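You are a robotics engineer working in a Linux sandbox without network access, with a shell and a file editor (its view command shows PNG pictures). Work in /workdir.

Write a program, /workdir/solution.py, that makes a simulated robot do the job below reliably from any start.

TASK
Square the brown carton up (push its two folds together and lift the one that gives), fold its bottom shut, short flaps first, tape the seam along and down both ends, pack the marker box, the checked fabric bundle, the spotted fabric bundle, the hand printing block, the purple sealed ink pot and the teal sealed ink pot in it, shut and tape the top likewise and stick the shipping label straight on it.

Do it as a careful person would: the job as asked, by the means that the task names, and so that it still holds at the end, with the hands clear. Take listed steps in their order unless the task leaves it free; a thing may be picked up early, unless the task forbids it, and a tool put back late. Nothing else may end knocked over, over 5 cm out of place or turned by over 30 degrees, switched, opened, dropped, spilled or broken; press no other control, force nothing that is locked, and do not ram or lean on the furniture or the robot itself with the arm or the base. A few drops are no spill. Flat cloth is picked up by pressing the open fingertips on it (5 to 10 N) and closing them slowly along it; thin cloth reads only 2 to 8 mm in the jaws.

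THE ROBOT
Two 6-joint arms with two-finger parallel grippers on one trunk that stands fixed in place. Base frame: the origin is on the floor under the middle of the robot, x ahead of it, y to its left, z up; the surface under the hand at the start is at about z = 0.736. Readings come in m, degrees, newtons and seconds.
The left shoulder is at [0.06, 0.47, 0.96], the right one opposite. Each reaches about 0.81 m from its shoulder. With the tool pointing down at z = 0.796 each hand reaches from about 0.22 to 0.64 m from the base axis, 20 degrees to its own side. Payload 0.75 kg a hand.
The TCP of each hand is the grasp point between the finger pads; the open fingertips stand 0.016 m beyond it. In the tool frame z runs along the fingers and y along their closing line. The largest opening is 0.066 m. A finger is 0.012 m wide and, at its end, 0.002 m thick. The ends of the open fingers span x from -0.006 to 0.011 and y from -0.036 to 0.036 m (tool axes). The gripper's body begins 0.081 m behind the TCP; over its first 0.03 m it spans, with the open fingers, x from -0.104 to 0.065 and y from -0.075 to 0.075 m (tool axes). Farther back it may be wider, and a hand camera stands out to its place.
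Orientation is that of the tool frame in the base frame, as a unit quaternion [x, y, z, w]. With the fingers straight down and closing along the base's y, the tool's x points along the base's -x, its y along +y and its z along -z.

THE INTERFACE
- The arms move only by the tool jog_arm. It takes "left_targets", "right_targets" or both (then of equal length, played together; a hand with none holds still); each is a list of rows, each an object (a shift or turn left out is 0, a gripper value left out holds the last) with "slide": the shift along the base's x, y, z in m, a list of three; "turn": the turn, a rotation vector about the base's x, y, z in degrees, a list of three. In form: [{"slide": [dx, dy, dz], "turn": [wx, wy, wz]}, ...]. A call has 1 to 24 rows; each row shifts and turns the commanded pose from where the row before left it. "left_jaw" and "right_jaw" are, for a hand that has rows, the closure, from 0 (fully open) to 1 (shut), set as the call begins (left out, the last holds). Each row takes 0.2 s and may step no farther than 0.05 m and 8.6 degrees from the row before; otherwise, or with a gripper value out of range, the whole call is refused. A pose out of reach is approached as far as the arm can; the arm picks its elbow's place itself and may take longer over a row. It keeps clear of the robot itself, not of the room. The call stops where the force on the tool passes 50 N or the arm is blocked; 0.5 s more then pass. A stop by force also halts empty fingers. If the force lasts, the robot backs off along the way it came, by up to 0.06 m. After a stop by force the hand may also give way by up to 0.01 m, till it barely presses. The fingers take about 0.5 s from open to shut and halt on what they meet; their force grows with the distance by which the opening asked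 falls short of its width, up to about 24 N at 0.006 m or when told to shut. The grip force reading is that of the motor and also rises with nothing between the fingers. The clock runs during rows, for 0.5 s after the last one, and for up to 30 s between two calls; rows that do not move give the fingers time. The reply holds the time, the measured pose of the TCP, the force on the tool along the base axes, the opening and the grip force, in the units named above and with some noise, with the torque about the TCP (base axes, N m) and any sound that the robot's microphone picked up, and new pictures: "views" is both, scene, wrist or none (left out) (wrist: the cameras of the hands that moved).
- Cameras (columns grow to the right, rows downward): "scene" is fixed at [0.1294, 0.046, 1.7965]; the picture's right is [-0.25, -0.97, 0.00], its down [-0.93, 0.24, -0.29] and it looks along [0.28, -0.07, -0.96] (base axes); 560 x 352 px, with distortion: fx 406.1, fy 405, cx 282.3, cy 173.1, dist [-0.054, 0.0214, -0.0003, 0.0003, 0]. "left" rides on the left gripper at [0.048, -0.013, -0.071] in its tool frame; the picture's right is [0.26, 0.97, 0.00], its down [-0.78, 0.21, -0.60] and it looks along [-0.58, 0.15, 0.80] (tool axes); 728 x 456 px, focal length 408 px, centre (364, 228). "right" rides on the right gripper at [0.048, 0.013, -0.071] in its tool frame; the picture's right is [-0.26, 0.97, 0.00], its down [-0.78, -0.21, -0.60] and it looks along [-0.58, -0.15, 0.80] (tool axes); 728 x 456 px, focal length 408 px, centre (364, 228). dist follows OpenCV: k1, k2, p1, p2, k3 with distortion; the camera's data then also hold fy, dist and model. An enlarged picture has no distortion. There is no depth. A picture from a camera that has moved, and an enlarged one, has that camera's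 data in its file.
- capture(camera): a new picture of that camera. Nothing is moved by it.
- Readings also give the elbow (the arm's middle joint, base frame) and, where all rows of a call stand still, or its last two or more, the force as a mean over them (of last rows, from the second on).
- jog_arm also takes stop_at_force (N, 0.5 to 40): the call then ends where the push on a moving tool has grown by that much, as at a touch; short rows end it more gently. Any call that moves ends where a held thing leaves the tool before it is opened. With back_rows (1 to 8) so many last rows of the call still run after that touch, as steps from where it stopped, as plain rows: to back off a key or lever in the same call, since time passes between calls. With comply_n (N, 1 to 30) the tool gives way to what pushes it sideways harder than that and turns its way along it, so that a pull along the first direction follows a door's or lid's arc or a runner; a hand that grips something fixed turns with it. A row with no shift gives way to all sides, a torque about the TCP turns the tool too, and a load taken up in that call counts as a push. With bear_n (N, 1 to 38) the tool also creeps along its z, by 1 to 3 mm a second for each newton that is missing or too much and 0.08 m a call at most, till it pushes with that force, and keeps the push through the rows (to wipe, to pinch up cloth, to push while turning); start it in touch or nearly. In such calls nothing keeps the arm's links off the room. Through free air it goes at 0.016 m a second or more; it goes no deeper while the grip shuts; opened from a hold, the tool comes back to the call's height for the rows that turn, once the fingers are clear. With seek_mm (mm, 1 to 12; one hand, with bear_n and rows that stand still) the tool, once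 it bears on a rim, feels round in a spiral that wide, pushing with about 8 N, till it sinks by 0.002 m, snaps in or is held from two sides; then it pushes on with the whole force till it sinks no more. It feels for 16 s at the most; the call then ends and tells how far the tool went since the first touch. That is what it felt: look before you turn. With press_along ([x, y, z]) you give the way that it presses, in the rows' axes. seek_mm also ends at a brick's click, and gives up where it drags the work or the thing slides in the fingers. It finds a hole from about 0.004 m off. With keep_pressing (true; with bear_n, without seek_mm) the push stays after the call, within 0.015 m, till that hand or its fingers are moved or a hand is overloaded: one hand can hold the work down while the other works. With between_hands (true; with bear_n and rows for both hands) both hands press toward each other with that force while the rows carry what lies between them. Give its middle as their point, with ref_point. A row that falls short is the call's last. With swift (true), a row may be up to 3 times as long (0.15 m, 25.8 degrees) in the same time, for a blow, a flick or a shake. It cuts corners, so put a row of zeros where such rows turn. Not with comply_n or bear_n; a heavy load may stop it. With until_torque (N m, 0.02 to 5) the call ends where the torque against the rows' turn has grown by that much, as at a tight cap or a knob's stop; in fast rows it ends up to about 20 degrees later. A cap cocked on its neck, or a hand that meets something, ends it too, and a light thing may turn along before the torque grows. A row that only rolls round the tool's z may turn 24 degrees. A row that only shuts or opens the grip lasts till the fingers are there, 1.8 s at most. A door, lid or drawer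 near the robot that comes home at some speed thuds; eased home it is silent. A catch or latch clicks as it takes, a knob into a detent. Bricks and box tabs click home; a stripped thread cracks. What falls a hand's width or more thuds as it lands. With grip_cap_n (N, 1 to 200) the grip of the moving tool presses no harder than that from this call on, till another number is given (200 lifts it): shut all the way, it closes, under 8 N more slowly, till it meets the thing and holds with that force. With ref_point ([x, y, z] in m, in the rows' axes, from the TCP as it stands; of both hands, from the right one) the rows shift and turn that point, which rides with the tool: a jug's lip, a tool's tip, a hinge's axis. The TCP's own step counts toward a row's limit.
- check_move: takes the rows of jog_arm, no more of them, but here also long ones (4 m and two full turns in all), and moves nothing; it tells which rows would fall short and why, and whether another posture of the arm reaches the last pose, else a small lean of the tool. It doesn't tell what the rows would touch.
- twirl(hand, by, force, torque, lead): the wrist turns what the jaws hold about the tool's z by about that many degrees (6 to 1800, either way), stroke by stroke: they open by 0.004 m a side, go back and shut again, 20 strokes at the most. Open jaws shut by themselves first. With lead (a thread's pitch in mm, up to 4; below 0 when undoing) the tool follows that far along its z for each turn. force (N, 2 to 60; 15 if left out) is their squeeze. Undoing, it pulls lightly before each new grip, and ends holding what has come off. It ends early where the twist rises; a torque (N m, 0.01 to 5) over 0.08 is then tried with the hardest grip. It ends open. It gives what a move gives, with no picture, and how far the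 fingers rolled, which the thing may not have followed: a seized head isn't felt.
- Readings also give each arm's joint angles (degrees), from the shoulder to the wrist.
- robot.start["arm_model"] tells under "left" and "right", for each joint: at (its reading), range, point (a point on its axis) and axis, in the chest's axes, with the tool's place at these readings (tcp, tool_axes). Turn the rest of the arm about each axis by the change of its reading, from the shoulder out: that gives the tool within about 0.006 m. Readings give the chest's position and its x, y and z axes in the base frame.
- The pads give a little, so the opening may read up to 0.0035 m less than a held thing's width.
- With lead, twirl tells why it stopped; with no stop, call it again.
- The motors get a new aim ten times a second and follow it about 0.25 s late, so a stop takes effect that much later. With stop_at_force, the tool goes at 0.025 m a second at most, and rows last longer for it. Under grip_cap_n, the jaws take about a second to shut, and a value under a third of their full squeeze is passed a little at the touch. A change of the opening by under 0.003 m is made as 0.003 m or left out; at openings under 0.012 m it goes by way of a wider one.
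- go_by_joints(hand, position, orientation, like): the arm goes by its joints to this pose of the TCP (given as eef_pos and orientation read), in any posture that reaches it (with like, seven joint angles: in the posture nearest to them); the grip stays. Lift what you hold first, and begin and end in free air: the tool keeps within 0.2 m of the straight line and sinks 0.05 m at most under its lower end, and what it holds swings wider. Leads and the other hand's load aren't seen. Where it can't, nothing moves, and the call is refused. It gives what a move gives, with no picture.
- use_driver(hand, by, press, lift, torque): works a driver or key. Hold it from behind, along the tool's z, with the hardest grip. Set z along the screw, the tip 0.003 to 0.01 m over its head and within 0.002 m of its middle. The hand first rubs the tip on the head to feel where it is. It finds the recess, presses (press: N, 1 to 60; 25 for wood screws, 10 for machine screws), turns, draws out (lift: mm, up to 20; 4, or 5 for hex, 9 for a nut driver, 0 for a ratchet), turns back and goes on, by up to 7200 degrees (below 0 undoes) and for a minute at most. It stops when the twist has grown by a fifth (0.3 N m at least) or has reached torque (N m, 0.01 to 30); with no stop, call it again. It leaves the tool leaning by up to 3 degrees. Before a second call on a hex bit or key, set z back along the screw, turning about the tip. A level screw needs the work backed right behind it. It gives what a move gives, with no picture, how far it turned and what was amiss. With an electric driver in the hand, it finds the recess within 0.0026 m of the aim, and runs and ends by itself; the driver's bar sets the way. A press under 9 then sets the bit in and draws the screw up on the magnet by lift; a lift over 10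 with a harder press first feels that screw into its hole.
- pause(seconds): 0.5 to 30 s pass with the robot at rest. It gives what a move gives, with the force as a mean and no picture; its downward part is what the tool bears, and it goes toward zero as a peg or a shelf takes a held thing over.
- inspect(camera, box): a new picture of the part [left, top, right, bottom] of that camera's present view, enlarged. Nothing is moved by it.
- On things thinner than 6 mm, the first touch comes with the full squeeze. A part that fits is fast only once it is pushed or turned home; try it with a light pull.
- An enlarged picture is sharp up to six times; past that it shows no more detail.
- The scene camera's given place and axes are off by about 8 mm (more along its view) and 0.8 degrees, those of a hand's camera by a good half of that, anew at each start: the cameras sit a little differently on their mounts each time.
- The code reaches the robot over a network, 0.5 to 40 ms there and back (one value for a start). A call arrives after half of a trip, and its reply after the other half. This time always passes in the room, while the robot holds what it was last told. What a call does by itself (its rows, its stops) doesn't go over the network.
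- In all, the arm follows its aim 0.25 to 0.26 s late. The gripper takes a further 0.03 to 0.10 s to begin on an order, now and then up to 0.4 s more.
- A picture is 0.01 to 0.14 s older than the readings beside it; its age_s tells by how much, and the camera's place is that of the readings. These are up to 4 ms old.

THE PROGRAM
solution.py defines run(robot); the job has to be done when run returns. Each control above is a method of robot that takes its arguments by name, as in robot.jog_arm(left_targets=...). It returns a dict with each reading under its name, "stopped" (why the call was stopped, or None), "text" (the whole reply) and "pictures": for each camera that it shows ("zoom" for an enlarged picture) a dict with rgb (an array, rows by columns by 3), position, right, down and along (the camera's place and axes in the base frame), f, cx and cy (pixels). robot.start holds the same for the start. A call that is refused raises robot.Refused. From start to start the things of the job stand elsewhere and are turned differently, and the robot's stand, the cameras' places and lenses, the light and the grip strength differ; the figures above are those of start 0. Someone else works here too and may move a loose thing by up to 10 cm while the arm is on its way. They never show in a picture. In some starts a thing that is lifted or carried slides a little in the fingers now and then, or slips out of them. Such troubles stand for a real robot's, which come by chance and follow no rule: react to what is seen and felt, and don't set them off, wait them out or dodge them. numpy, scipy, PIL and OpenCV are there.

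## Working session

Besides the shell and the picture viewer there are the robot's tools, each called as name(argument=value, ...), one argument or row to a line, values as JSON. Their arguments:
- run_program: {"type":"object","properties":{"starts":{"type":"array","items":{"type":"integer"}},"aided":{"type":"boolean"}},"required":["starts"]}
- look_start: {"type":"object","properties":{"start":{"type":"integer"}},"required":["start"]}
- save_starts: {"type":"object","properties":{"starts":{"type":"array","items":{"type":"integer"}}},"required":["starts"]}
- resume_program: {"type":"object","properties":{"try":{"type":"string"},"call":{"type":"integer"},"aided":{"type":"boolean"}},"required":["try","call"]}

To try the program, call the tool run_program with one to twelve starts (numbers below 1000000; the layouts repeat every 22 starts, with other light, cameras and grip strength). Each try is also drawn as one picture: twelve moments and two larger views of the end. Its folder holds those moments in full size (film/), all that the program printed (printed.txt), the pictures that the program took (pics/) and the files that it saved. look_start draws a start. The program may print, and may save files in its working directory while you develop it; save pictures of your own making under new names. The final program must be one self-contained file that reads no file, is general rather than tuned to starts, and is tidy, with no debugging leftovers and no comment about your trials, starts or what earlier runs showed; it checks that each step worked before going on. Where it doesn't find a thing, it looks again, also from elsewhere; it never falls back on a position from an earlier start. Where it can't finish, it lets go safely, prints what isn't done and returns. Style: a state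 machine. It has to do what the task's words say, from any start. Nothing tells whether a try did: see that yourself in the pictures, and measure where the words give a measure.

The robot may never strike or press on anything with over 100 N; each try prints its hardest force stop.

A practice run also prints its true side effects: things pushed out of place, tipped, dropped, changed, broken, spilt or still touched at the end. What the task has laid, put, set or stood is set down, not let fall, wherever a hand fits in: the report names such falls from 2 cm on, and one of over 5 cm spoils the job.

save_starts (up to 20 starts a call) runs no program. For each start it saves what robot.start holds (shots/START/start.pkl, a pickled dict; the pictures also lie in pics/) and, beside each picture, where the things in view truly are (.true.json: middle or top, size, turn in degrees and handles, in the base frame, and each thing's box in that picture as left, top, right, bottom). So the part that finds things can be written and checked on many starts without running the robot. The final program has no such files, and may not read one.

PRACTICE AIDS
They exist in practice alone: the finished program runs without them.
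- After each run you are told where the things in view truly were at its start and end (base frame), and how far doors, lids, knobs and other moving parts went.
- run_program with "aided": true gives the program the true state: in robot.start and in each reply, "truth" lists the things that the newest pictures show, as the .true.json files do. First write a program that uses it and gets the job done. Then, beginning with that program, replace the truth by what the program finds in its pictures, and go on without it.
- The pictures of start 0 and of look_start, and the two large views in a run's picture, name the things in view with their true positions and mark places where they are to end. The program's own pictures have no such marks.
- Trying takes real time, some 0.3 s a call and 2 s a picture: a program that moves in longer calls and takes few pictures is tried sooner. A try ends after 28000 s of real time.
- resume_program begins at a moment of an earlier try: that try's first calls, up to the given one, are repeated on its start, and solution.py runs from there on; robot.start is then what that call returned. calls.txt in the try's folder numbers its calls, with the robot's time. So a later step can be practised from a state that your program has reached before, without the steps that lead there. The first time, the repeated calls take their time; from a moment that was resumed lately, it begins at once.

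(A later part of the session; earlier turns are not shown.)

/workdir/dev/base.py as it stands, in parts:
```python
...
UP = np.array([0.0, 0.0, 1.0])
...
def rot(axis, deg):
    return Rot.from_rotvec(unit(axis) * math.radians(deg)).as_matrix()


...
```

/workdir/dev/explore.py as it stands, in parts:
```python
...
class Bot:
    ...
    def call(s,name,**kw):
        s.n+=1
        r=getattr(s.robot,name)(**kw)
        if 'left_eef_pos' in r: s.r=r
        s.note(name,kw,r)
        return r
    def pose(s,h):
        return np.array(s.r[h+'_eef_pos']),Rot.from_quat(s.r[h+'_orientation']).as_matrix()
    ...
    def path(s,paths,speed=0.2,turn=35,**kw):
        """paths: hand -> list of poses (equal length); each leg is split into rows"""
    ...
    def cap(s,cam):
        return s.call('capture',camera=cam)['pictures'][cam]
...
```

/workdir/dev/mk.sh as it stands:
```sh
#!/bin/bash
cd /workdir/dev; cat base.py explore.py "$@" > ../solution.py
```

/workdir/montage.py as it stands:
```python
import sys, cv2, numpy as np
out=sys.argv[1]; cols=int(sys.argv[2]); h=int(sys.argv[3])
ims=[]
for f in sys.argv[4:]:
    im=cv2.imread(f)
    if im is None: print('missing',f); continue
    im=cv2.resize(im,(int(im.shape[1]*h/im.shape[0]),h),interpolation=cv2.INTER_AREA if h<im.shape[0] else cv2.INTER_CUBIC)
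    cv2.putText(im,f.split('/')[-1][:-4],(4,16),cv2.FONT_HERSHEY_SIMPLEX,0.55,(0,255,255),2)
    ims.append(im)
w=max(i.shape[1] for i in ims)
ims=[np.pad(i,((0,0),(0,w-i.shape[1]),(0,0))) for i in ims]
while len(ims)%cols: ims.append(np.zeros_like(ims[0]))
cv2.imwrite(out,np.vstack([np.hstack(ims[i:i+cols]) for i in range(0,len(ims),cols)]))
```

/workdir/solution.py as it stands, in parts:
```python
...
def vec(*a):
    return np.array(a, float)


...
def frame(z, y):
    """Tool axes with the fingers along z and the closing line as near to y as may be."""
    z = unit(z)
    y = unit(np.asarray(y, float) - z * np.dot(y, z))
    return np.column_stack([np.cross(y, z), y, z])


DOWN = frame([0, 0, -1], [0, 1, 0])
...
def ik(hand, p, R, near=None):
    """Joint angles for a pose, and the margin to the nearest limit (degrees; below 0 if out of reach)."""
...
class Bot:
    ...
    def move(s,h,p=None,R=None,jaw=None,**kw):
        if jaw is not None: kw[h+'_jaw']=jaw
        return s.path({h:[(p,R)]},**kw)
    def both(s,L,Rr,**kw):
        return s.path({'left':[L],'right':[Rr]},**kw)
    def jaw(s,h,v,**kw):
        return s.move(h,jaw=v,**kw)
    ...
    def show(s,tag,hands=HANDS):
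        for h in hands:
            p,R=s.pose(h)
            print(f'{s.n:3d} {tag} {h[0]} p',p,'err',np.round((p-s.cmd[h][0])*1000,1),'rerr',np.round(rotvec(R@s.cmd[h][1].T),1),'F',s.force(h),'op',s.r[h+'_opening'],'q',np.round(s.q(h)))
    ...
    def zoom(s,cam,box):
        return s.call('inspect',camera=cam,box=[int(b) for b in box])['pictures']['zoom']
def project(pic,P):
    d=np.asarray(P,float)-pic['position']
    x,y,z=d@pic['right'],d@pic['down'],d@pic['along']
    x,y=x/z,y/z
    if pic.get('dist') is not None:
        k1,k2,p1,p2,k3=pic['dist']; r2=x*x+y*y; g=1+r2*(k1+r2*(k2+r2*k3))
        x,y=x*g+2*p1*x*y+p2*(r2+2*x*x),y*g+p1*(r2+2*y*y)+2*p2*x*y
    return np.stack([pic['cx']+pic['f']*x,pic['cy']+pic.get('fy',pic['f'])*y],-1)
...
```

run_program(
  starts=[0],
)

```text
start 0: the program ran to its end; ended at 14 s after 14 calls; force stops 0; side effects: none; picture: runs/004_start0/film.png
truly, at the start (base frame, m): brown carton middle [0.433, 0.046, 0.738], turned -90.0 degrees; marker box middle [0.609, 0.271, 0.746], turned -94.0 degrees; brown carton inside top [0.388, 0.047, 0.824], turned -90.0 degrees; checked fabric bundle middle [0.354, 0.337, 0.752], turned -85.0 degrees; spotted fabric bundle middle [0.499, 0.336, 0.752], turned -85.0 degrees; hand printing block middle [0.509, 0.236, 0.757], turned -82.0 degrees; sealed ink pot middle [0.329, 0.237, 0.756], turned -70.0 degrees; sealed ink pot middle [0.419, 0.237, 0.756], turned -70.0 degrees; shipping label middle [0.425, -0.494, 0.811], turned -90.0 degrees; brown carton back bottom flap middle [0.338, -0.123, 0.747], turned to 0.0 degrees (shut 90.0, open 0.0); brown carton front bottom flap middle [0.339, 0.047, 0.738], turned to 0.0 degrees (shut 90.0, open 0.0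); brown carton left bottom flap middle [0.343, 0.082, 0.744], turned to 0.0 degrees (shut 90.0, open 0.0); brown carton back wall middle [0.432, -0.123, 0.747], turned to 178.0 degrees (shut 90.0, open 0.0); tissue paper pack middle [0.555, 0.531, 0.751], turned -88.0 degrees; brown carton left wall middle [0.433, 0.082, 0.744], turned to 2.0 degrees (shut 90.0, open 0.0); brown carton back top flap middle [0.526, -0.124, 0.747], turned to 0.0 degrees (shut 90.0, open 0.0)
truly, at the end (base frame, m): brown carton middle [0.433, 0.046, 0.738], turned -90.0 degrees; marker box middle [0.609, 0.271, 0.746], turned -94.0 degrees; brown carton inside top [0.388, 0.047, 0.824], turned -90.0 degrees; checked fabric bundle middle [0.354, 0.337, 0.752], turned -85.0 degrees; spotted fabric bundle middle [0.499, 0.336, 0.752], turned -85.0 degrees; hand printing block middle [0.509, 0.236, 0.757], turned -82.0 degrees; sealed ink pot middle [0.329, 0.237, 0.756], turned -70.0 degrees; sealed ink pot middle [0.419, 0.237, 0.756], turned -70.0 degrees; shipping label middle [0.425, -0.494, 0.811], turned -90.0 degrees; red tape gun middle [0.459, -0.341, 0.765], turned 4.0 degrees; brown carton back top flap middle [0.526, -0.124, 0.747], turned to 0.0 degrees (shut 90.0, open 0.0); brown carton back wall middle [0.432, -0.123, 0.747], turned to 178.0 degrees (shut 90.0, open 0.0); brown carton back bottom flap middle [0.338, -0.123, 0.747], turned to 0.0 degrees (shut 90.0, open 0.0); label feeder middle [0.451, -0.494, 0.773], turned -90.0 degrees; brown carton front top flap middle [0.527, 0.046, 0.738], turned to 0.0 degrees (shut 90.0, open 0.0); brown carton left top flap middle [0.523, 0.081, 0.744], turned to 0.0 degrees (shut 90.0, open 0.0)
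truly, parts that move: brown carton back bottom flap turns from 90 (shut) to 0 (open) degrees: 0 at the start, 0 to 0 on the way, 0 at the end; brown carton front bottom flap turns from 90 (shut) to 0 (open) degrees: 0 at the start, 0 to 0 on the way, 0 at the end; brown carton left bottom flap turns from 90 (shut) to 0 (open) degrees: 0 at the start, 0 to 0 on the way, 0 at the end; brown carton back wall turns from 90 (shut) to 0 (open) degrees: 178 at the start, 178 to 178 on the way, 178 at the end; brown carton left wall turns from 90 (shut) to 0 (open) degrees: 2 at the start, 2 to 2 on the way, 2 at the end; brown carton back top flap turns from 90 (shut) to 0 (open) degrees: 0 at the start, 0 to 0 on the way, 0 at the end; brown carton right top flap turns from 90 (shut) to 0 (open) degrees: -0 at the start, -0 to -0 on the way, -0 at the end; brown carton right wall turns from 90 (shut) to 0 (open) degrees: 2 at the start, 2 to 2 on the way, 2 at the end
right hand would fall short: row 1 (row 1: the arm is stretched; short by 0.407 m and 0.0 degrees; no clear posture reaches the last pose from here)
  2 park l p [0.3033 0.4498 1.0519] err [ 3.3 -0.2  1.9] rerr [-0.  -0.3 -0.1] F [ 7.9 -0.5  3. ] op 0.066 q [  5. -22. 114.  -0.  88.   5.]
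  2 park r p [ 0.303  -0.4497  1.0546] err [3.  0.3 4.6] rerr [ 0.7  0.1 -0.2] F [9.8 2.2 2.7] op 0.066 q [  4. -22. 113.   1.  89.   4.]
  5 look r p [ 0.5617 -0.3606  0.9119] err [-3.5 -2.4  1.1] rerr [ 0.9  0.5 -0.5] F [-17.4  -2.7  -2.6] op 0.066 q [10. 44. 52.  6. 95. -2.]
  7 look r p [ 0.4382 -0.3518  0.904 ] err [ 0.6 -0.  -1.1] rerr [ 0.5  1.2 -0.3] F [14.2  3.1 -2.2] op 0.066 q [14. 28. 83.  7. 92.  1.]
  9 look r p [ 0.5439 -0.2698  0.898 ] err [-4.3 -0.4  0.4] rerr [1.1 0.6 0.8] F [-16.4  -9.9  -1.2] op 0.066 q [ 31.  48.  50. -24.  95.  38.]
 11 look r p [ 0.5746 -0.4653  0.8875] err [-2.6 -0.7  1.8] rerr [ 0.1  0.6 -1.1] F [-15.7   3.3   1.2] op 0.066 q [-17.  49.  62.  50.  92.  11.]
 13 look r p [ 0.4839 -0.2233  0.8788] err [-3.5 -0.2  2. ] rerr [0.2 0.2 1.3] F [-13.3  -9.8   0.5] op 0.066 q [ 38.  46.  57. -20.  96.  88.]
```

```bash
cd /workdir; ls runs/004_start0/pics | tr '\n' ' '; python3 montage.py tmp/m.png 3 420 runs/004_start0/pics/*zoom*.png runs/004_start0/pics/005_right.png runs/004_start0/pics/013_right.png
```

```text
000_left.json 000_left.png 000_right.json 000_right.png 000_scene.json 000_scene.png 002_scene.json 002_scene.png 003_zoom.json 003_zoom.png 004_zoom.json 004_zoom.png 005_right.json 005_right.png 006_zoom.json 006_zoom.png 007_right.json 007_right.png 008_zoom.json 008_zoom.png 009_right.json 009_right.png 011_zoom.json 011_zoom.png 012_right.json 012_right.png 013_zoom.json 013_zoom.png 014_right.json 014_right.png 016_zoom.json 016_zoom.png missing runs/004_start0/pics/013_right.png[ WARN:0@0.086] global loadsave.cpp:275 findDecoder imread_('runs/004_start0/pics/013_right.png'): can't open/read file: check file path/integrity
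```

View /workdir/tmp/m.png

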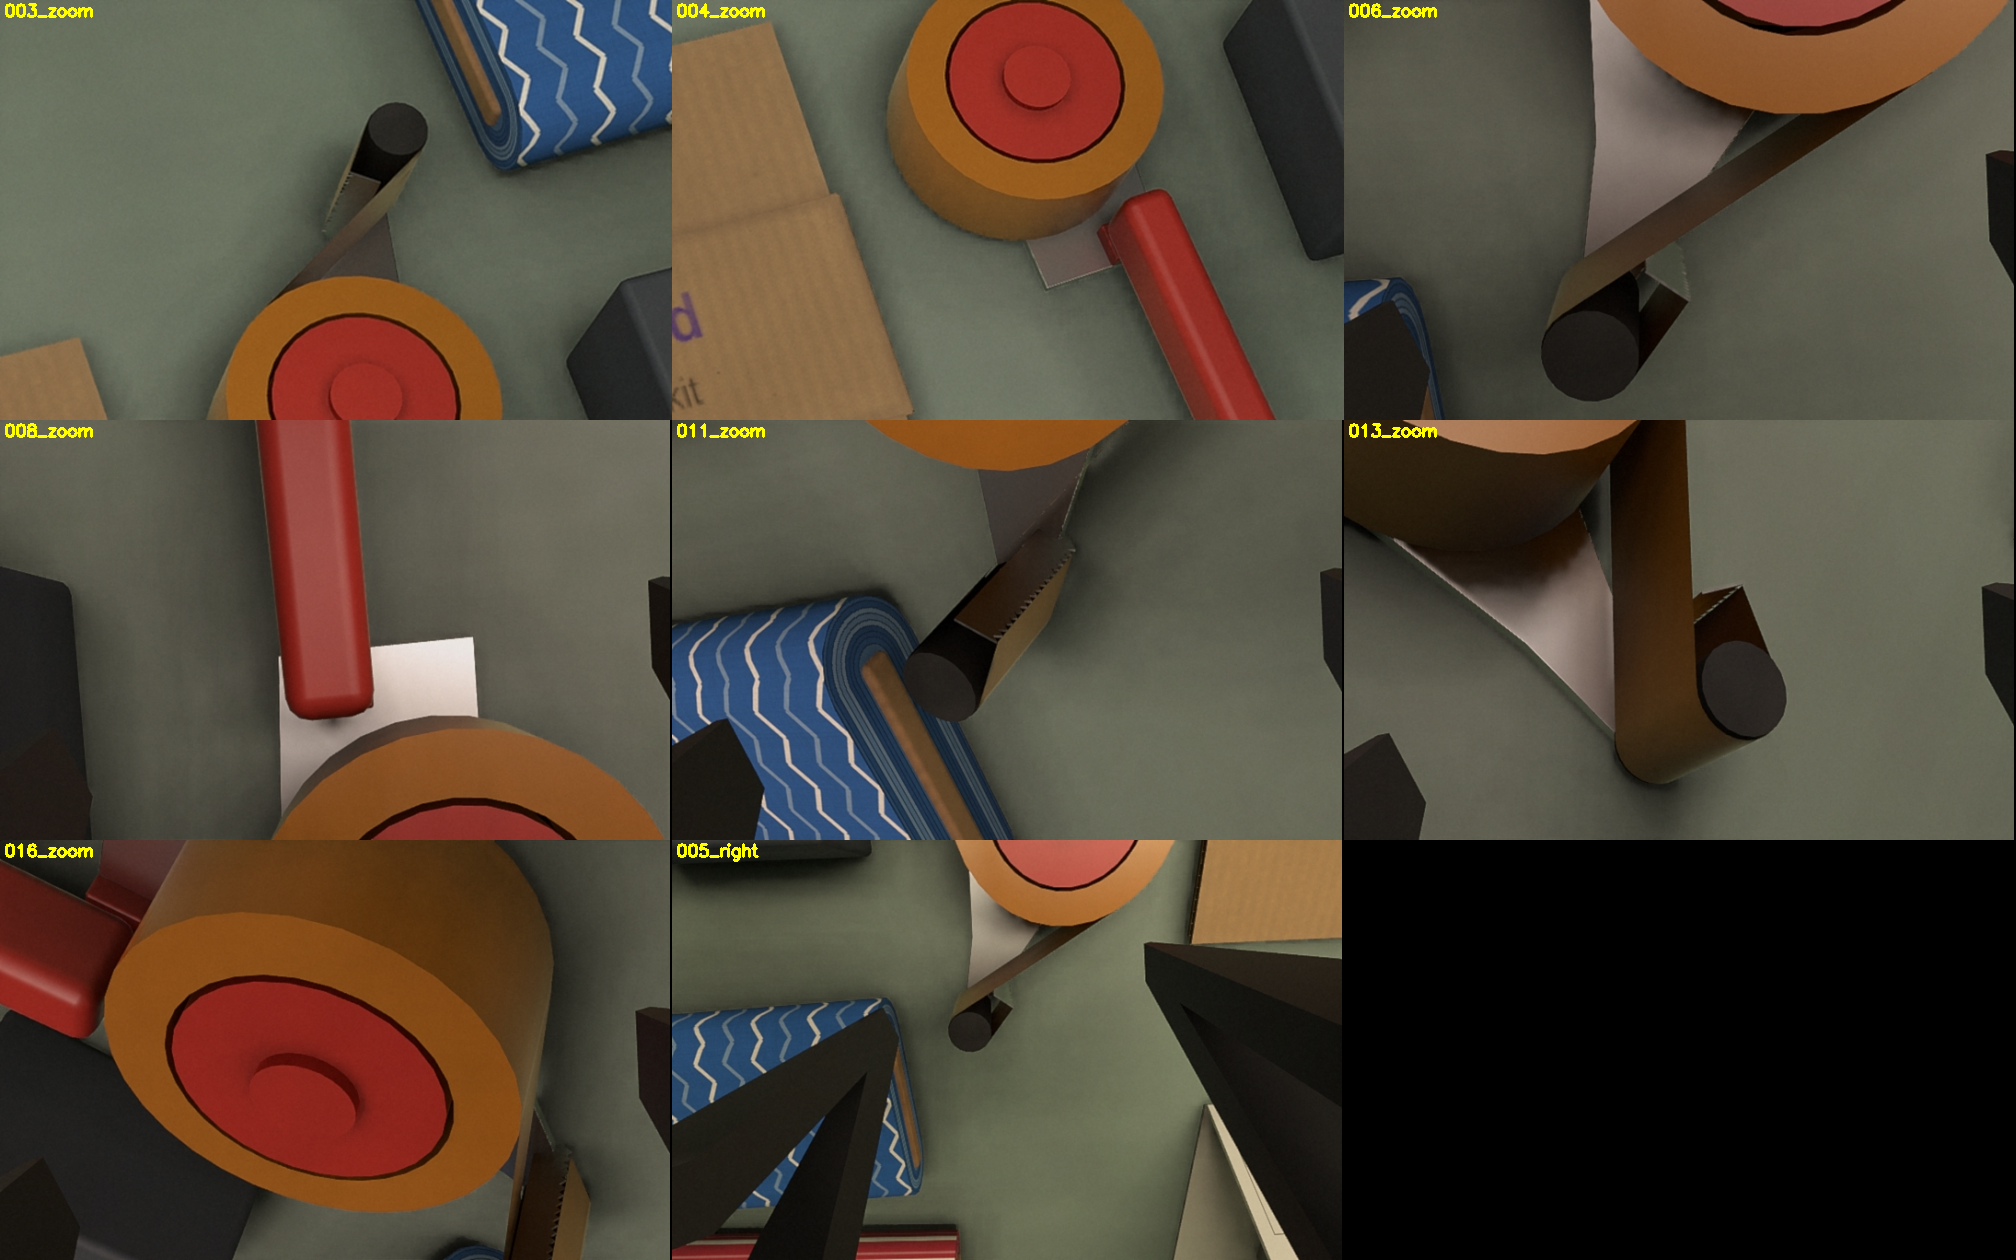

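```bash
cd /workdir/dev; cat > e2.py <<'E'

def main(b):
    b.both((vec(0.3,0.45,1.05),DOWN),(vec(0.25,-0.6,1.05),DOWN),views='scene')
    sc=b.r['pictures']['scene']
    for G,w in ((vec(0.46,-0.34,0.76),75),(vec(0.43,-0.04,0.74),110),(vec(0.45,0.28,0.75),80),(vec(0.45,-0.49,0.78),45)):
        u=project(sc,G)
        b.zoom('scene',[u[0]-w,u[1]-w*0.9,u[0]+w,u[1]+w*0.9])
    # look at the right gripper with the left camera
    Rr=frame([0,1,0],[0,0,1])
    P=vec(0.35,-0.05,1.05)
    b.move('right',vec(0.35,-0.2,1.05),DOWN)
    b.move('right',P,frame([0,1,0],[1,0,0]),views='scene'); b.show('r',['right'])
    u=project(sc,P-vec(0,0.06,0))
    b.zoom('scene',[u[0]-75,u[1]-55,u[0]+75,u[1]+55])
    b.jaw('right',1); b.move('right')
    b.zoom('scene',[u[0]-75,u[1]-55,u[0]+75,u[1]+55])
    b.move('right',P,frame([0,1,0],[0,0,1]),views='scene'); b.show('r',['right'])
    b.zoom('scene',[u[0]-75,u[1]-55,u[0]+75,u[1]+55])
    b.jaw('right',0); b.move('right')
    b.zoom('scene',[u[0]-75,u[1]-55,u[0]+75,u[1]+55])
    b.move('right',vec(0.42,-0.35,0.95),DOWN,views='wrist')
    for t in b.r['truth']:
        if 'gun' in t['name'] or 'feeder' in t['name']: print(t)
E
./mk.sh e2.py;  cat > t.py <<'E'
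exec(open('/workdir/solution.py').read())
P=vec(0.35,-0.05,1.05)
for R in (frame([0,1,0],[1,0,0]),frame([0,1,0],[0,0,1]),frame([0,1,0],[0,0,-1])): print(ik('right',P,R),R[:,0])
E
python3 t.py
```

```text
(array([ 37.2223,  13.769 , 114.815 , 115.3501,  61.7803,  44.9447]), 56.23101240351661) [0. 0. 1.]
(array([ 37.2223,  13.769 , 114.815 , 115.3501,  61.7803, -45.0553]), 56.23101240351661) [-1.  0.  0.]
(array([ 37.2223,  13.769 , 114.815 , 115.3501,  61.7803, 134.9447]), 40.0552655278814) [ 1. -0.  0.]
```

run_program(
  starts=[0],
  aided=true,
)

```text
start 0: the program ran to its end; ended at 20 s after 17 calls; force stops 0; side effects: none; picture: runs/005_start0/film.png
truly, at the start (base frame, m): brown carton middle [0.433, 0.046, 0.738], turned -90.0 degrees; marker box middle [0.609, 0.271, 0.746], turned -94.0 degrees; brown carton inside top [0.388, 0.047, 0.824], turned -90.0 degrees; checked fabric bundle middle [0.354, 0.337, 0.752], turned -85.0 degrees; spotted fabric bundle middle [0.499, 0.336, 0.752], turned -85.0 degrees; hand printing block middle [0.509, 0.236, 0.757], turned -82.0 degrees; sealed ink pot middle [0.329, 0.237, 0.756], turned -70.0 degrees; sealed ink pot middle [0.419, 0.237, 0.756], turned -70.0 degrees; shipping label middle [0.425, -0.494, 0.811], turned -90.0 degrees; brown carton back bottom flap middle [0.338, -0.123, 0.747], turned to 0.0 degrees (shut 90.0, open 0.0); brown carton front bottom flap middle [0.339, 0.047, 0.738], turned to 0.0 degrees (shut 90.0, open 0.0); brown carton left bottom flap middle [0.343, 0.082, 0.744], turned to 0.0 degrees (shut 90.0, open 0.0); brown carton back wall middle [0.432, -0.123, 0.747], turned to 178.0 degrees (shut 90.0, open 0.0); tissue paper pack middle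 [0.555, 0.531, 0.751], turned -88.0 degrees; brown carton left wall middle [0.433, 0.082, 0.744], turned to 2.0 degrees (shut 90.0, open 0.0); brown carton back top flap middle [0.526, -0.124, 0.747], turned to 0.0 degrees (shut 90.0, open 0.0)
truly, at the end (base frame, m): brown carton middle [0.433, 0.046, 0.738], turned -90.0 degrees; marker box middle [0.609, 0.271, 0.746], turned -94.0 degrees; brown carton inside top [0.388, 0.047, 0.824], turned -90.0 degrees; checked fabric bundle middle [0.354, 0.337, 0.752], turned -85.0 degrees; spotted fabric bundle middle [0.499, 0.336, 0.752], turned -85.0 degrees; hand printing block middle [0.509, 0.236, 0.757], turned -82.0 degrees; sealed ink pot middle [0.329, 0.237, 0.756], turned -70.0 degrees; sealed ink pot middle [0.419, 0.237, 0.756], turned -70.0 degrees; shipping label middle [0.425, -0.494, 0.811], turned -90.0 degrees; red tape gun middle [0.459, -0.341, 0.765], turned 4.0 degrees; label feeder middle [0.451, -0.494, 0.773], turned -90.0 degrees; brown carton right wall middle [0.432, -0.159, 0.741], turned to 2.0 degrees (shut 90.0, open 0.0); brown carton back wall middle [0.432, -0.123, 0.747], turned to 178.0 degrees (shut 90.0, open 0.0); brown carton back bottom flap middle [0.338, -0.123, 0.747], turned to 0.0 degrees (shut 90.0, open 0.0); brown carton back top flap middle [0.526, -0.124, 0.747], turned to 0.0 degrees (shut 90.0, open 0.0); zigzag fabric bolt middle [0.67, -0.585, 0.761], turned 2.0 degrees
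truly, parts that move: brown carton back bottom flap turns from 90 (shut) to 0 (open) degrees: 0 at the start, 0 to 0 on the way, 0 at the end; brown carton front bottom flap turns from 90 (shut) to 0 (open) degrees: 0 at the start, 0 to 0 on the way, 0 at the end; brown carton left bottom flap turns from 90 (shut) to 0 (open) degrees: 0 at the start, 0 to 0 on the way, 0 at the end; brown carton back wall turns from 90 (shut) to 0 (open) degrees: 178 at the start, 178 to 178 on the way, 178 at the end; brown carton left wall turns from 90 (shut) to 0 (open) degrees: 2 at the start, 2 to 2 on the way, 2 at the end; brown carton back top flap turns from 90 (shut) to 0 (open) degrees: 0 at the start, 0 to 0 on the way, 0 at the end; brown carton front top flap turns from 90 (shut) to 0 (open) degrees: 0 at the start, 0 to 0 on the way, 0 at the end; brown carton right wall turns from 90 (shut) to 0 (open) degrees: 2 at the start, 2 to 2 on the way, 2 at the end
  7 r r p [ 0.3498 -0.0511  1.0558] err [-0.2 -1.1  5.8] rerr [-1.3  0.  -1. ] F [1.6 0.5 3. ] op 0.066 q [ 38.  12. 115. 114.  59.  47.]
 12 r r p [ 0.3481 -0.0495  1.0534] err [-1.9  0.5  3.4] rerr [ 0.4  0.9 -0.6] F [-2.3 -0.8  2.2] op 0.0 q [ 38.  13. 115. 116.  61. -44.]
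{'name': 'red tape gun', 'centre': [0.459, -0.341, 0.765], 'size': [0.307, 0.125, 0.058], 'yaw': 4.0, 'tilt': 0, 'foot_top_z': [0.736, 0.794], 'handles': [[0.367, -0.364, 0.765]]}
{'name': 'label feeder', 'centre': [0.451, -0.494, 0.773], 'size': [0.12, 0.118, 0.075], 'yaw': -90.0, 'tilt': 0, 'foot_top_z': [0.736, 0.811]}
```

```bash
cd /workdir; d=$(ls -d runs/* | tail -1); ls $d/pics/*zoom*png | tr '\n' ' '; python3 montage.py tmp/m.png 2 500 $(ls $d/pics/*zoom*.png | tail -4)
```

```text
runs/005_start0/pics/002_zoom.png runs/005_start0/pics/003_zoom.png runs/005_start0/pics/004_zoom.png runs/005_start0/pics/005_zoom.png runs/005_start0/pics/008_zoom.png runs/005_start0/pics/011_zoom.png runs/005_start0/pics/013_zoom.png runs/005_start0/pics/016_zoom.png 
```

View /workdir/tmp/m.png

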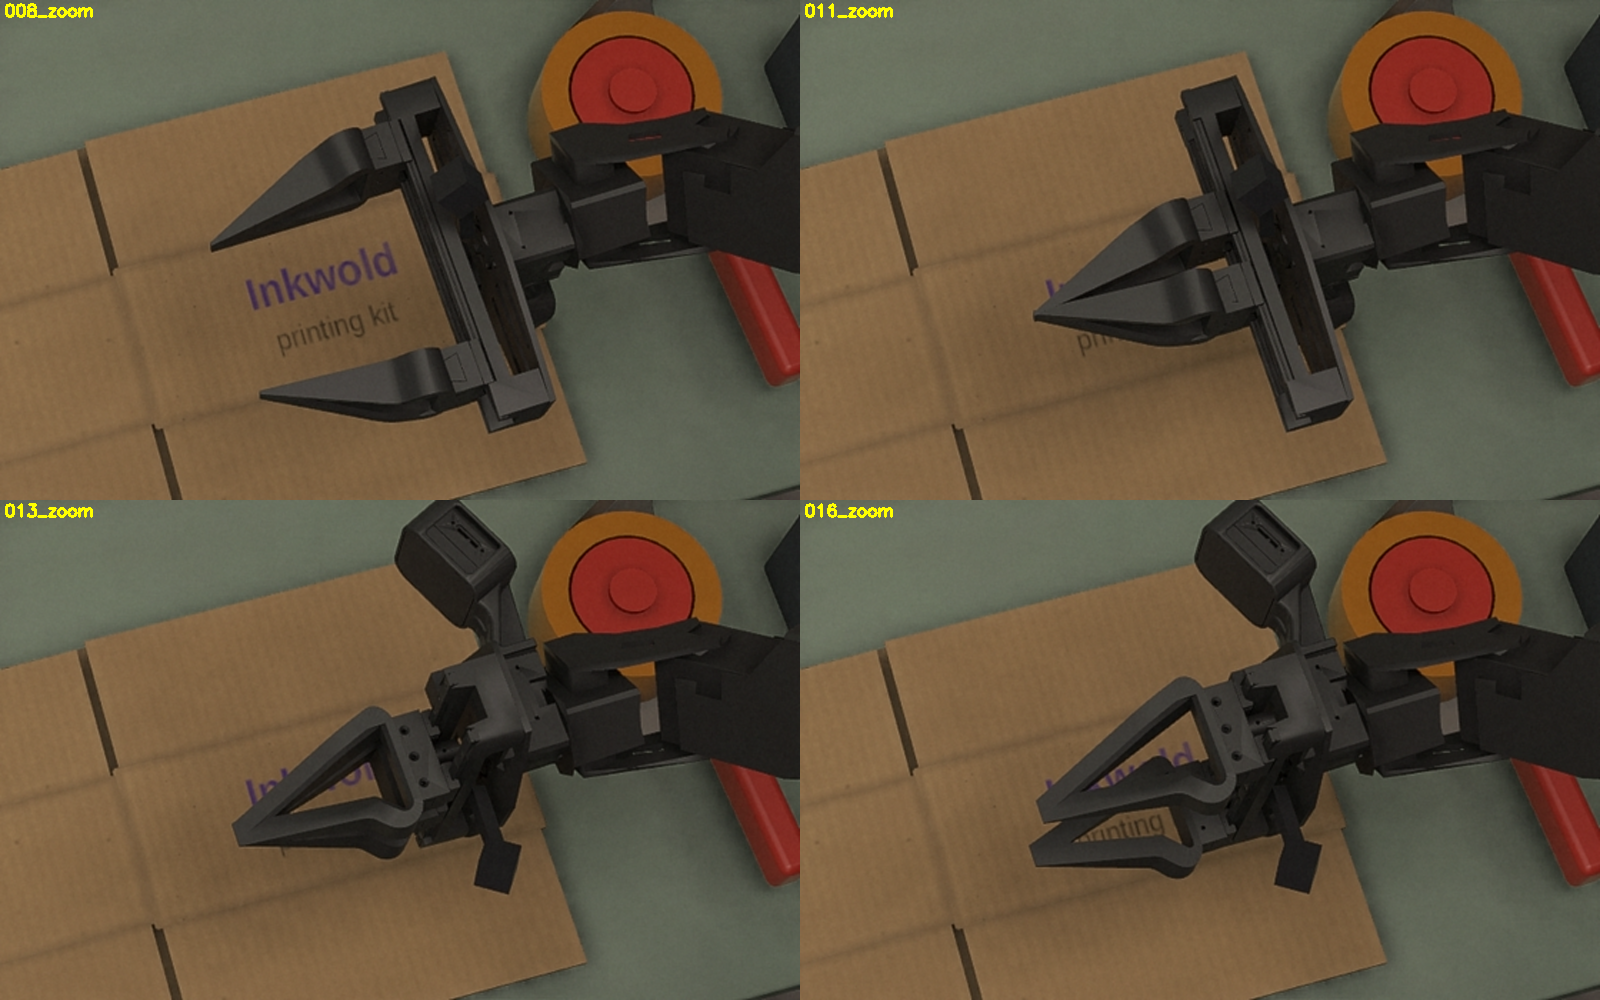

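```bash
cd /workdir/dev; cat > ana.py <<'E'
import json, pickle, glob, sys, os
exec(open('/workdir/dev/base.py').read())
exec(open('/workdir/dev/explore.py').read())
def last(): return sorted(glob.glob('/workdir/runs/*'),key=lambda s:int(os.path.basename(s).split('_')[0]))[-1]
def rundir(n): return glob.glob(f'/workdir/runs/{int(n):03d}_*')[0]
def loadpic(f):
    f=f[:-4] if f.endswith('.png') else f
    p=json.load(open(f+'.json'))
    p={k:(np.array(v) if isinstance(v,list) else v) for k,v in p.items()}
    p['rgb']=cv2.imread(f+'.png')[:,:,::-1].copy()
    return p
def ortho(pic,c,half,z,res=0.0005,yaw=0,grid=0.02):
    """up = +x, left = +y"""
    n0,n1=int(2*half[0]/res),int(2*half[1]/res)
    u=half[0]-np.arange(n0)*res; v=half[1]-np.arange(n1)*res
    U,V=np.meshgrid(u,v,indexing='ij')
    R=rot(UP,yaw)
    P=vec(c[0],c[1],z)+U[...,None]*R[:,0]+V[...,None]*R[:,1]
    uv=project(pic,P).astype(np.float32)
    im=cv2.remap(pic['rgb'],uv[...,0]-0.5,uv[...,1]-0.5,cv2.INTER_CUBIC)
    if grid:
        im2=im.copy()
        for k in range(-30,31):
            i=int(round((half[0]-k*grid)/res)); j=int(round((half[1]-k*grid)/res))
            cv2.line(im2,(0,i),(n1,i),(255,255,255),1); cv2.line(im2,(j,0),(j,n0),(255,255,255),1)
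        im=cv2.addWeighted(im,0.8,im2,0.2,0)
        for k in range(-30,31):
            i=int(round((half[0]-k*grid)/res)); j=int(round((half[1]-k*grid)/res))
            cv2.putText(im,str(int(round(k*grid*1000))),(0,i),0,0.35,(255,255,0),1); cv2.putText(im,str(int(round(k*grid*1000))),(j,10),0,0.35,(255,255,0),1)
    return im
def out(im,name='m'): cv2.imwrite(f'/workdir/tmp/{name}.png',im[:,:,::-1])
E
cat > t.py <<'E'
exec(open('/workdir/dev/ana.py').read())
d=rundir(5)
p=loadpic(d+'/pics/002_zoom'); print(p['rgb'].shape)
a=[ortho(p,(0.459,-0.341),(0.18,0.09),z,res=0.0004,yaw=4) for z in (0.794,0.779,0.738)]
p=loadpic(d+'/pics/013_zoom')
g=ortho(p,(0.3481,-0.0495-0.06),(0.18,0.11),1.0534,res=0.0004)
out(np.hstack(a+[g]))
E
python3 t.py
```

```text
(350, 560, 3)
```

View /workdir/tmp/m.png

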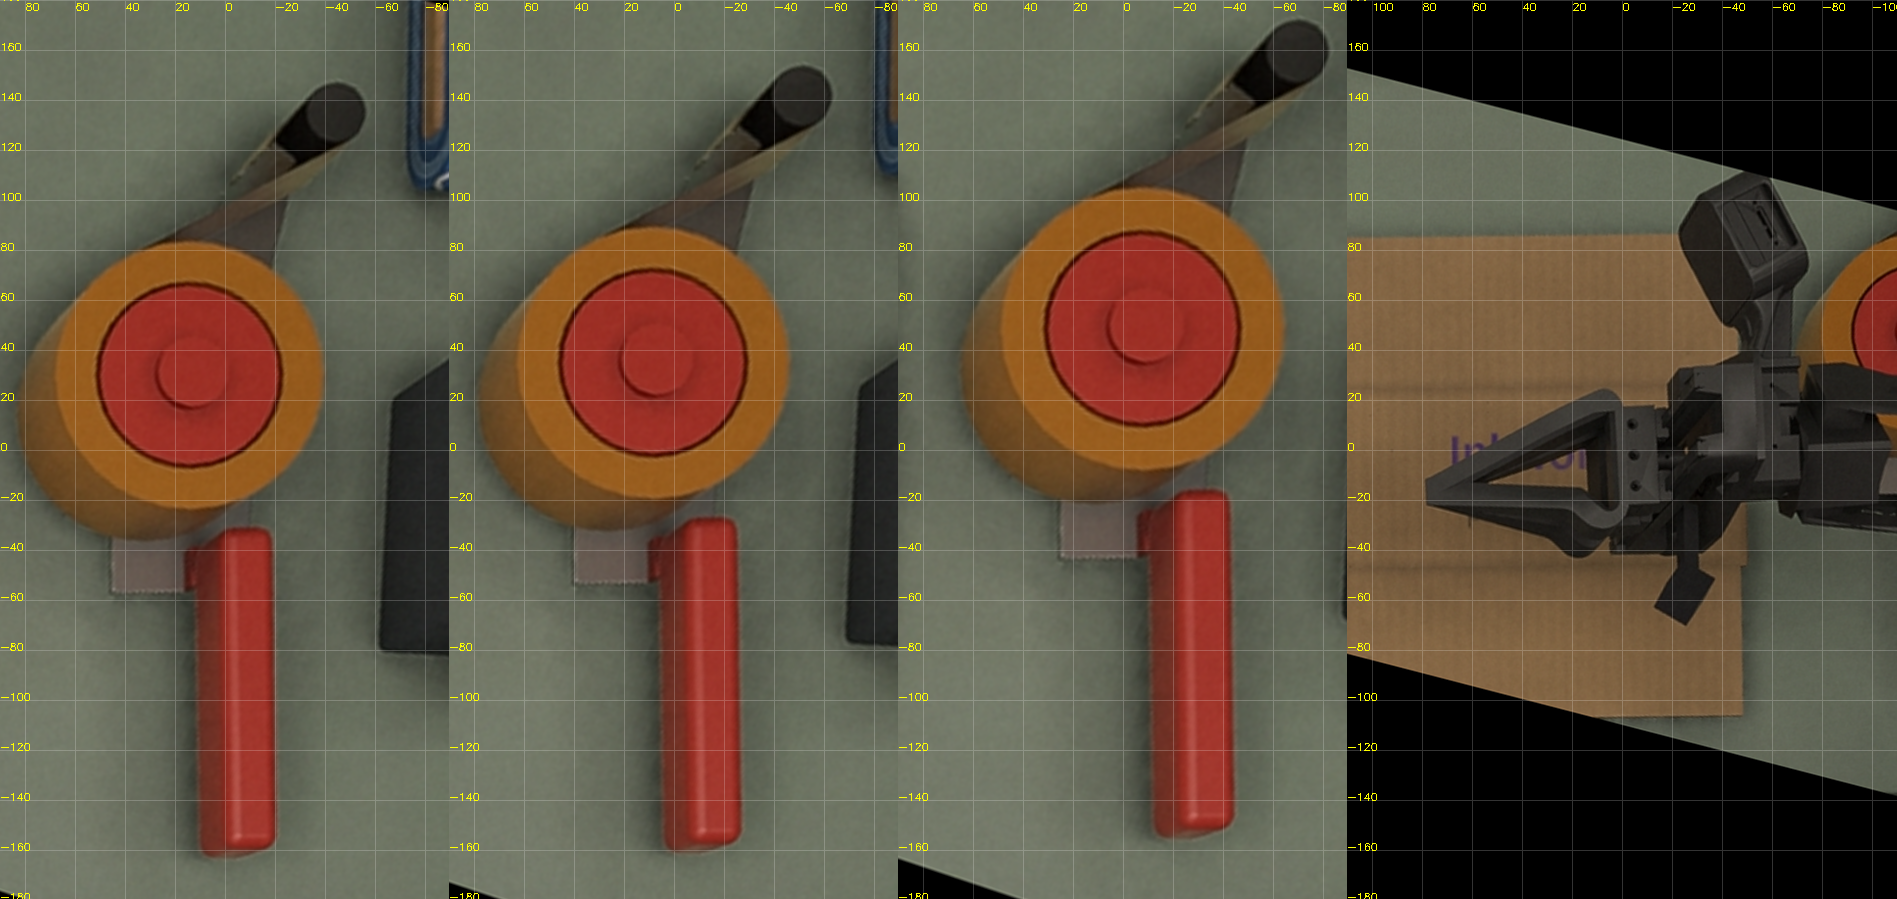

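```bash
cd /workdir/dev; cat >> explore.py <<'E'
def truth(b,name):
    for t in b.r.get('truth') or []:
        if t['name']==name: return t
def brief(b,*keys):
    for t in b.r.get('truth') or []:
        if any(k in t['name'] for k in keys):
            if 'now' in t: print('    ',t['name'][13:],t['now'],t['centre'])
            else: print('    ',t['name'],t.get('centre'),t.get('yaw'),t.get('tilt'),t.get('handles',''))
def shot(b,P,w=70):
    if not hasattr(b,'sc'): b.sc=b.robot.start['pictures'].get('scene') or b.cap('scene')
    u=project(b.sc,P)
    return b.zoom('scene',[max(0,u[0]-w),max(0,u[1]-w*0.625),min(560,u[0]+w),min(352,u[1]+w*0.625)])
def settle(b,h,p,R=None,n=1,**kw):
    r=b.move(h,p,R,**kw)
    for _ in range(n):
        e=p-b.pose(h)[0]
        r=b.move(h,b.cmd[h][0]+e)
    return r
E
cat > e3.py <<'E'

def main(b):
    G=vec(0.459,-0.341,0.765); Rg=rot(UP,4)
    a,bb=Rg[:,0],Rg[:,1]
    g=G+a*-0.058+bb*-0.0165
    t=25
    R=frame(-UP*math.cos(math.radians(t))+a*math.sin(math.radians(t)),bb)
    b.both((vec(0.3,0.45,1.05),DOWN),(g-R[:,2]*0.15+UP*0.05,R))
    settle(b,'right',g-R[:,2]*0.05,views='wrist'); b.show('pre',['right'])
    settle(b,'right',g+R[:,2]*0.008,speed=0.05,views='wrist'); b.show('at',['right'])
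    b.jaw('right',1); b.move('right',views='both'); b.show('shut',['right']); print(b.r['right_grip_force']); brief(b,'gun')
    b.move('right',b.cmd['right'][0]+UP*0.03,speed=0.03,views='both'); b.show('lift',['right']); brief(b,'gun')
    b.move('right',b.cmd['right'][0]+UP*0.07,speed=0.05,views='both'); b.show('lift',['right']); brief(b,'gun'); print(b.r['right_ft_torque'])
    b.call('pause',seconds=3); b.move('right',views='both'); brief(b,'gun')
    shot(b,g+a*0.06+UP*0.1,80)
E
./mk.sh e3.py
```

```text
(no output)
```

run_program(
  starts=[0],
  aided=true,
)

```text
start 0: the program ran to its end; ended at 17 s after 12 calls; force stops 0; side effects: kit gun is still touched; picture: runs/006_start0/film.png
truly, at the start (base frame, m): brown carton middle [0.433, 0.046, 0.738], turned -90.0 degrees; marker box middle [0.609, 0.271, 0.746], turned -94.0 degrees; brown carton inside top [0.388, 0.047, 0.824], turned -90.0 degrees; checked fabric bundle middle [0.354, 0.337, 0.752], turned -85.0 degrees; spotted fabric bundle middle [0.499, 0.336, 0.752], turned -85.0 degrees; hand printing block middle [0.509, 0.236, 0.757], turned -82.0 degrees; sealed ink pot middle [0.329, 0.237, 0.756], turned -70.0 degrees; sealed ink pot middle [0.419, 0.237, 0.756], turned -70.0 degrees; shipping label middle [0.425, -0.494, 0.811], turned -90.0 degrees; brown carton back bottom flap middle [0.338, -0.123, 0.747], turned to 0.0 degrees (shut 90.0, open 0.0); brown carton front bottom flap middle [0.339, 0.047, 0.738], turned to 0.0 degrees (shut 90.0, open 0.0); brown carton left bottom flap middle [0.343, 0.082, 0.744], turned to 0.0 degrees (shut 90.0, open 0.0); brown carton back wall middle [0.432, -0.123, 0.747], turned to 178.0 degrees (shut 90.0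, open 0.0); tissue paper pack middle [0.555, 0.531, 0.751], turned -88.0 degrees; brown carton left wall middle [0.433, 0.082, 0.744], turned to 2.0 degrees (shut 90.0, open 0.0); brown carton back top flap middle [0.526, -0.124, 0.747], turned to 0.0 degrees (shut 90.0, open 0.0)
truly, at the end (base frame, m): brown carton middle [0.433, 0.046, 0.738], turned -90.0 degrees; marker box middle [0.609, 0.271, 0.746], turned -94.0 degrees; brown carton inside top [0.388, 0.047, 0.824], turned -90.0 degrees; checked fabric bundle middle [0.354, 0.337, 0.752], turned -85.0 degrees; spotted fabric bundle middle [0.499, 0.336, 0.752], turned -85.0 degrees; hand printing block middle [0.509, 0.236, 0.757], turned -82.0 degrees; sealed ink pot middle [0.329, 0.237, 0.756], turned -70.0 degrees; sealed ink pot middle [0.419, 0.237, 0.756], turned -70.0 degrees; shipping label middle [0.425, -0.494, 0.811], turned -90.0 degrees; red tape gun middle [0.448, -0.342, 0.838], turned 7.0 degrees; label feeder middle [0.451, -0.494, 0.773], turned -90.0 degrees; brown carton right wall middle [0.432, -0.159, 0.741], turned to 2.0 degrees (shut 90.0, open 0.0); brown carton right top flap middle [0.522, -0.159, 0.741], turned to -0.0 degrees (shut 90.0, open 0.0); brown carton back wall middle [0.432, -0.123, 0.747], turned to 178.0 degrees (shut 90.0, open 0.0); brown carton back bottom flap middle [0.338, -0.123, 0.747], turned to 0.0 degrees (shut 90.0, open 0.0); brown carton back top flap middle [0.526, -0.124, 0.747], turned to 0.0 degrees (shut 90.0, open 0.0)
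truly, parts that move: brown carton back bottom flap turns from 90 (shut) to 0 (open) degrees: 0 at the start, 0 to 0 on the way, 0 at the end; brown carton front bottom flap turns from 90 (shut) to 0 (open) degrees: 0 at the start, 0 to 0 on the way, 0 at the end; brown carton left bottom flap turns from 90 (shut) to 0 (open) degrees: 0 at the start, 0 to 0 on the way, 0 at the end; brown carton back wall turns from 90 (shut) to 0 (open) degrees: 178 at the start, 178 to 178 on the way, 178 at the end; brown carton left wall turns from 90 (shut) to 0 (open) degrees: 2 at the start, 2 to 2 on the way, 2 at the end; brown carton back top flap turns from 90 (shut) to 0 (open) degrees: 0 at the start, 0 to 0 on the way, 0 at the end; brown carton right wall turns from 90 (shut) to 0 (open) degrees: 2 at the start, 2 to 2 on the way, 2 at the end; brown carton right top flap turns from 90 (shut) to 0 (open) degrees: -0 at the start, -0 to -0 on the way, -0 at the end
  3 pre r p [ 0.3791 -0.3646  0.8076] err [-6.  -3.   5.1] rerr [0.7 0.3 0.2] F [-6.6 -2.   4. ] op 0.066 q [ 22.   8. 141. -46.  10.  63.]
  5 at r p [ 0.4057 -0.3613  0.7573] err [-5.5 -0.7  4.7] rerr [0.8 0.1 0.6] F [-5.9 -1.7  4.3] op 0.066 q [  21.   22.  136. -109.    6.  124.]
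  7 shut r p [ 0.406  -0.3613  0.757 ] err [-5.2 -0.7  4.4] rerr [0.9 0.2 0.5] F [-3.9  0.4  3.1] op 0.0223 q [  21.   22.  136. -108.    6.  123.]
24.6
     red tape gun [0.459, -0.341, 0.765] 4.0 0 [[0.367, -0.365, 0.765]]
  8 lift r p [ 0.4041 -0.3629  0.7784] err [-7.1 -2.3 -4.2] rerr [0.3 1.2 1.1] F [ 7.8  1.2 -9.1] op 0.0219 q [ 20.  17. 136. -56.   7.  70.]
     red tape gun [0.454, -0.341, 0.778] 7.0 7 [[0.363, -0.369, 0.79]]
  9 lift r p [ 0.4003 -0.3646  0.8443] err [-10.9  -4.   -8.3] rerr [0.  2.3 0.7] F [  1.1   0.3 -12.7] op 0.0218 q [ 20.   5. 134. -17.  20.  31.]
     red tape gun [0.448, -0.342, 0.838] 7.0 14 [[0.36, -0.37, 0.861]]
[-0.02, 0.09, 0.07]
     red tape gun [0.448, -0.342, 0.838] 7.0 14 [[0.36, -0.37, 0.861]]
```

```bash
cd /workdir; d=$(ls -d runs/* | tail -1); ls $d/pics/*png | xargs -n1 basename| tr '\n' ' '; python3 montage.py tmp/m.png 3 330 $(ls $d/pics/*right.png | tail -n +2 | head -5) $d/pics/*zoom.png
```

```text
000_left.png 000_right.png 000_scene.png 002_right.png 004_right.png 008_right.png 008_scene.png 009_right.png 009_scene.png 010_right.png 010_scene.png 012_right.png 012_scene.png 013_zoom.png 
```

View /workdir/tmp/m.png

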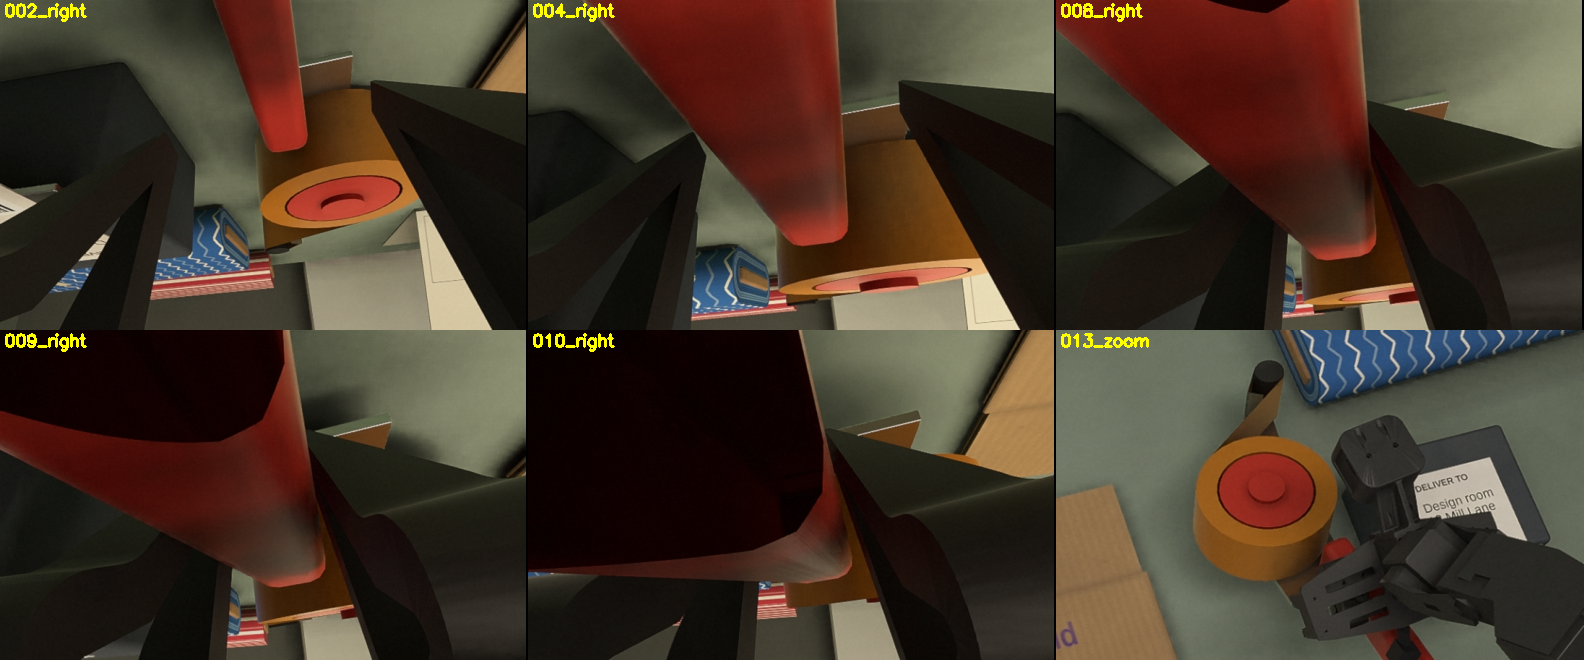

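```bash
cd /workdir/dev; cat >> explore.py <<'E'
def sind(a): return math.sin(math.radians(a))
def cosd(a): return math.cos(math.radians(a))
def pitched(d,tilt):
    """tool leaning by tilt from straight down toward the level direction d, camera side behind/below"""
    return frame(-UP*cosd(tilt)+d*sind(tilt),np.cross(UP,d))
def tip(P,R,x=0.0,y=0.0,z=0.016):
    return np.asarray(P,float)-R@vec(x,y,z),R
E
cat > e4.py <<'E'

def main(b):
    c=truth(b,'brown carton'); C=np.array(c['centre']); zt=c['foot_top_z'][0]; C[2]=zt
    Rc=rot(UP,c['yaw']+90); v,u=Rc[:,0],Rc[:,1]
    C=C-v*0.01
    FL=C+u*0.122; FR=C-u*0.292
    RL=pitched(-u,15); RR=pitched(u,25)
    b.both(tip(FL+u*0.02+UP*0.12,RL),tip(FR-u*0.018+UP*0.12,RR))
    b.both(tip(FL+u*0.02+UP*0.02,RL),tip(FR-u*0.018+UP*0.02,RR),speed=0.1,views='both'); b.show('pre')
    for i in range(3):
        b.both((b.cmd['left'][0]-UP*0.01,None),(b.cmd['right'][0]-UP*0.01,None),speed=0.03); b.show('down')
    b.both((b.cmd['left'][0]+UP*0.004,None),(b.cmd['right'][0]+UP*0.004,None),speed=0.03,views='both'); b.show('up')
    for i in range(4):
        b.both((b.cmd['left'][0]-u*0.006,None),(b.cmd['right'][0]+u*0.006,None),speed=0.03,views='scene'); b.show('in'); brief(b,'left wall')
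    b.move('left',views='both'); b.move('right',views='wrist')
    shot(b,C-u*0.08,100)
E
./mk.sh e4.py
```

```text
(no output)
```

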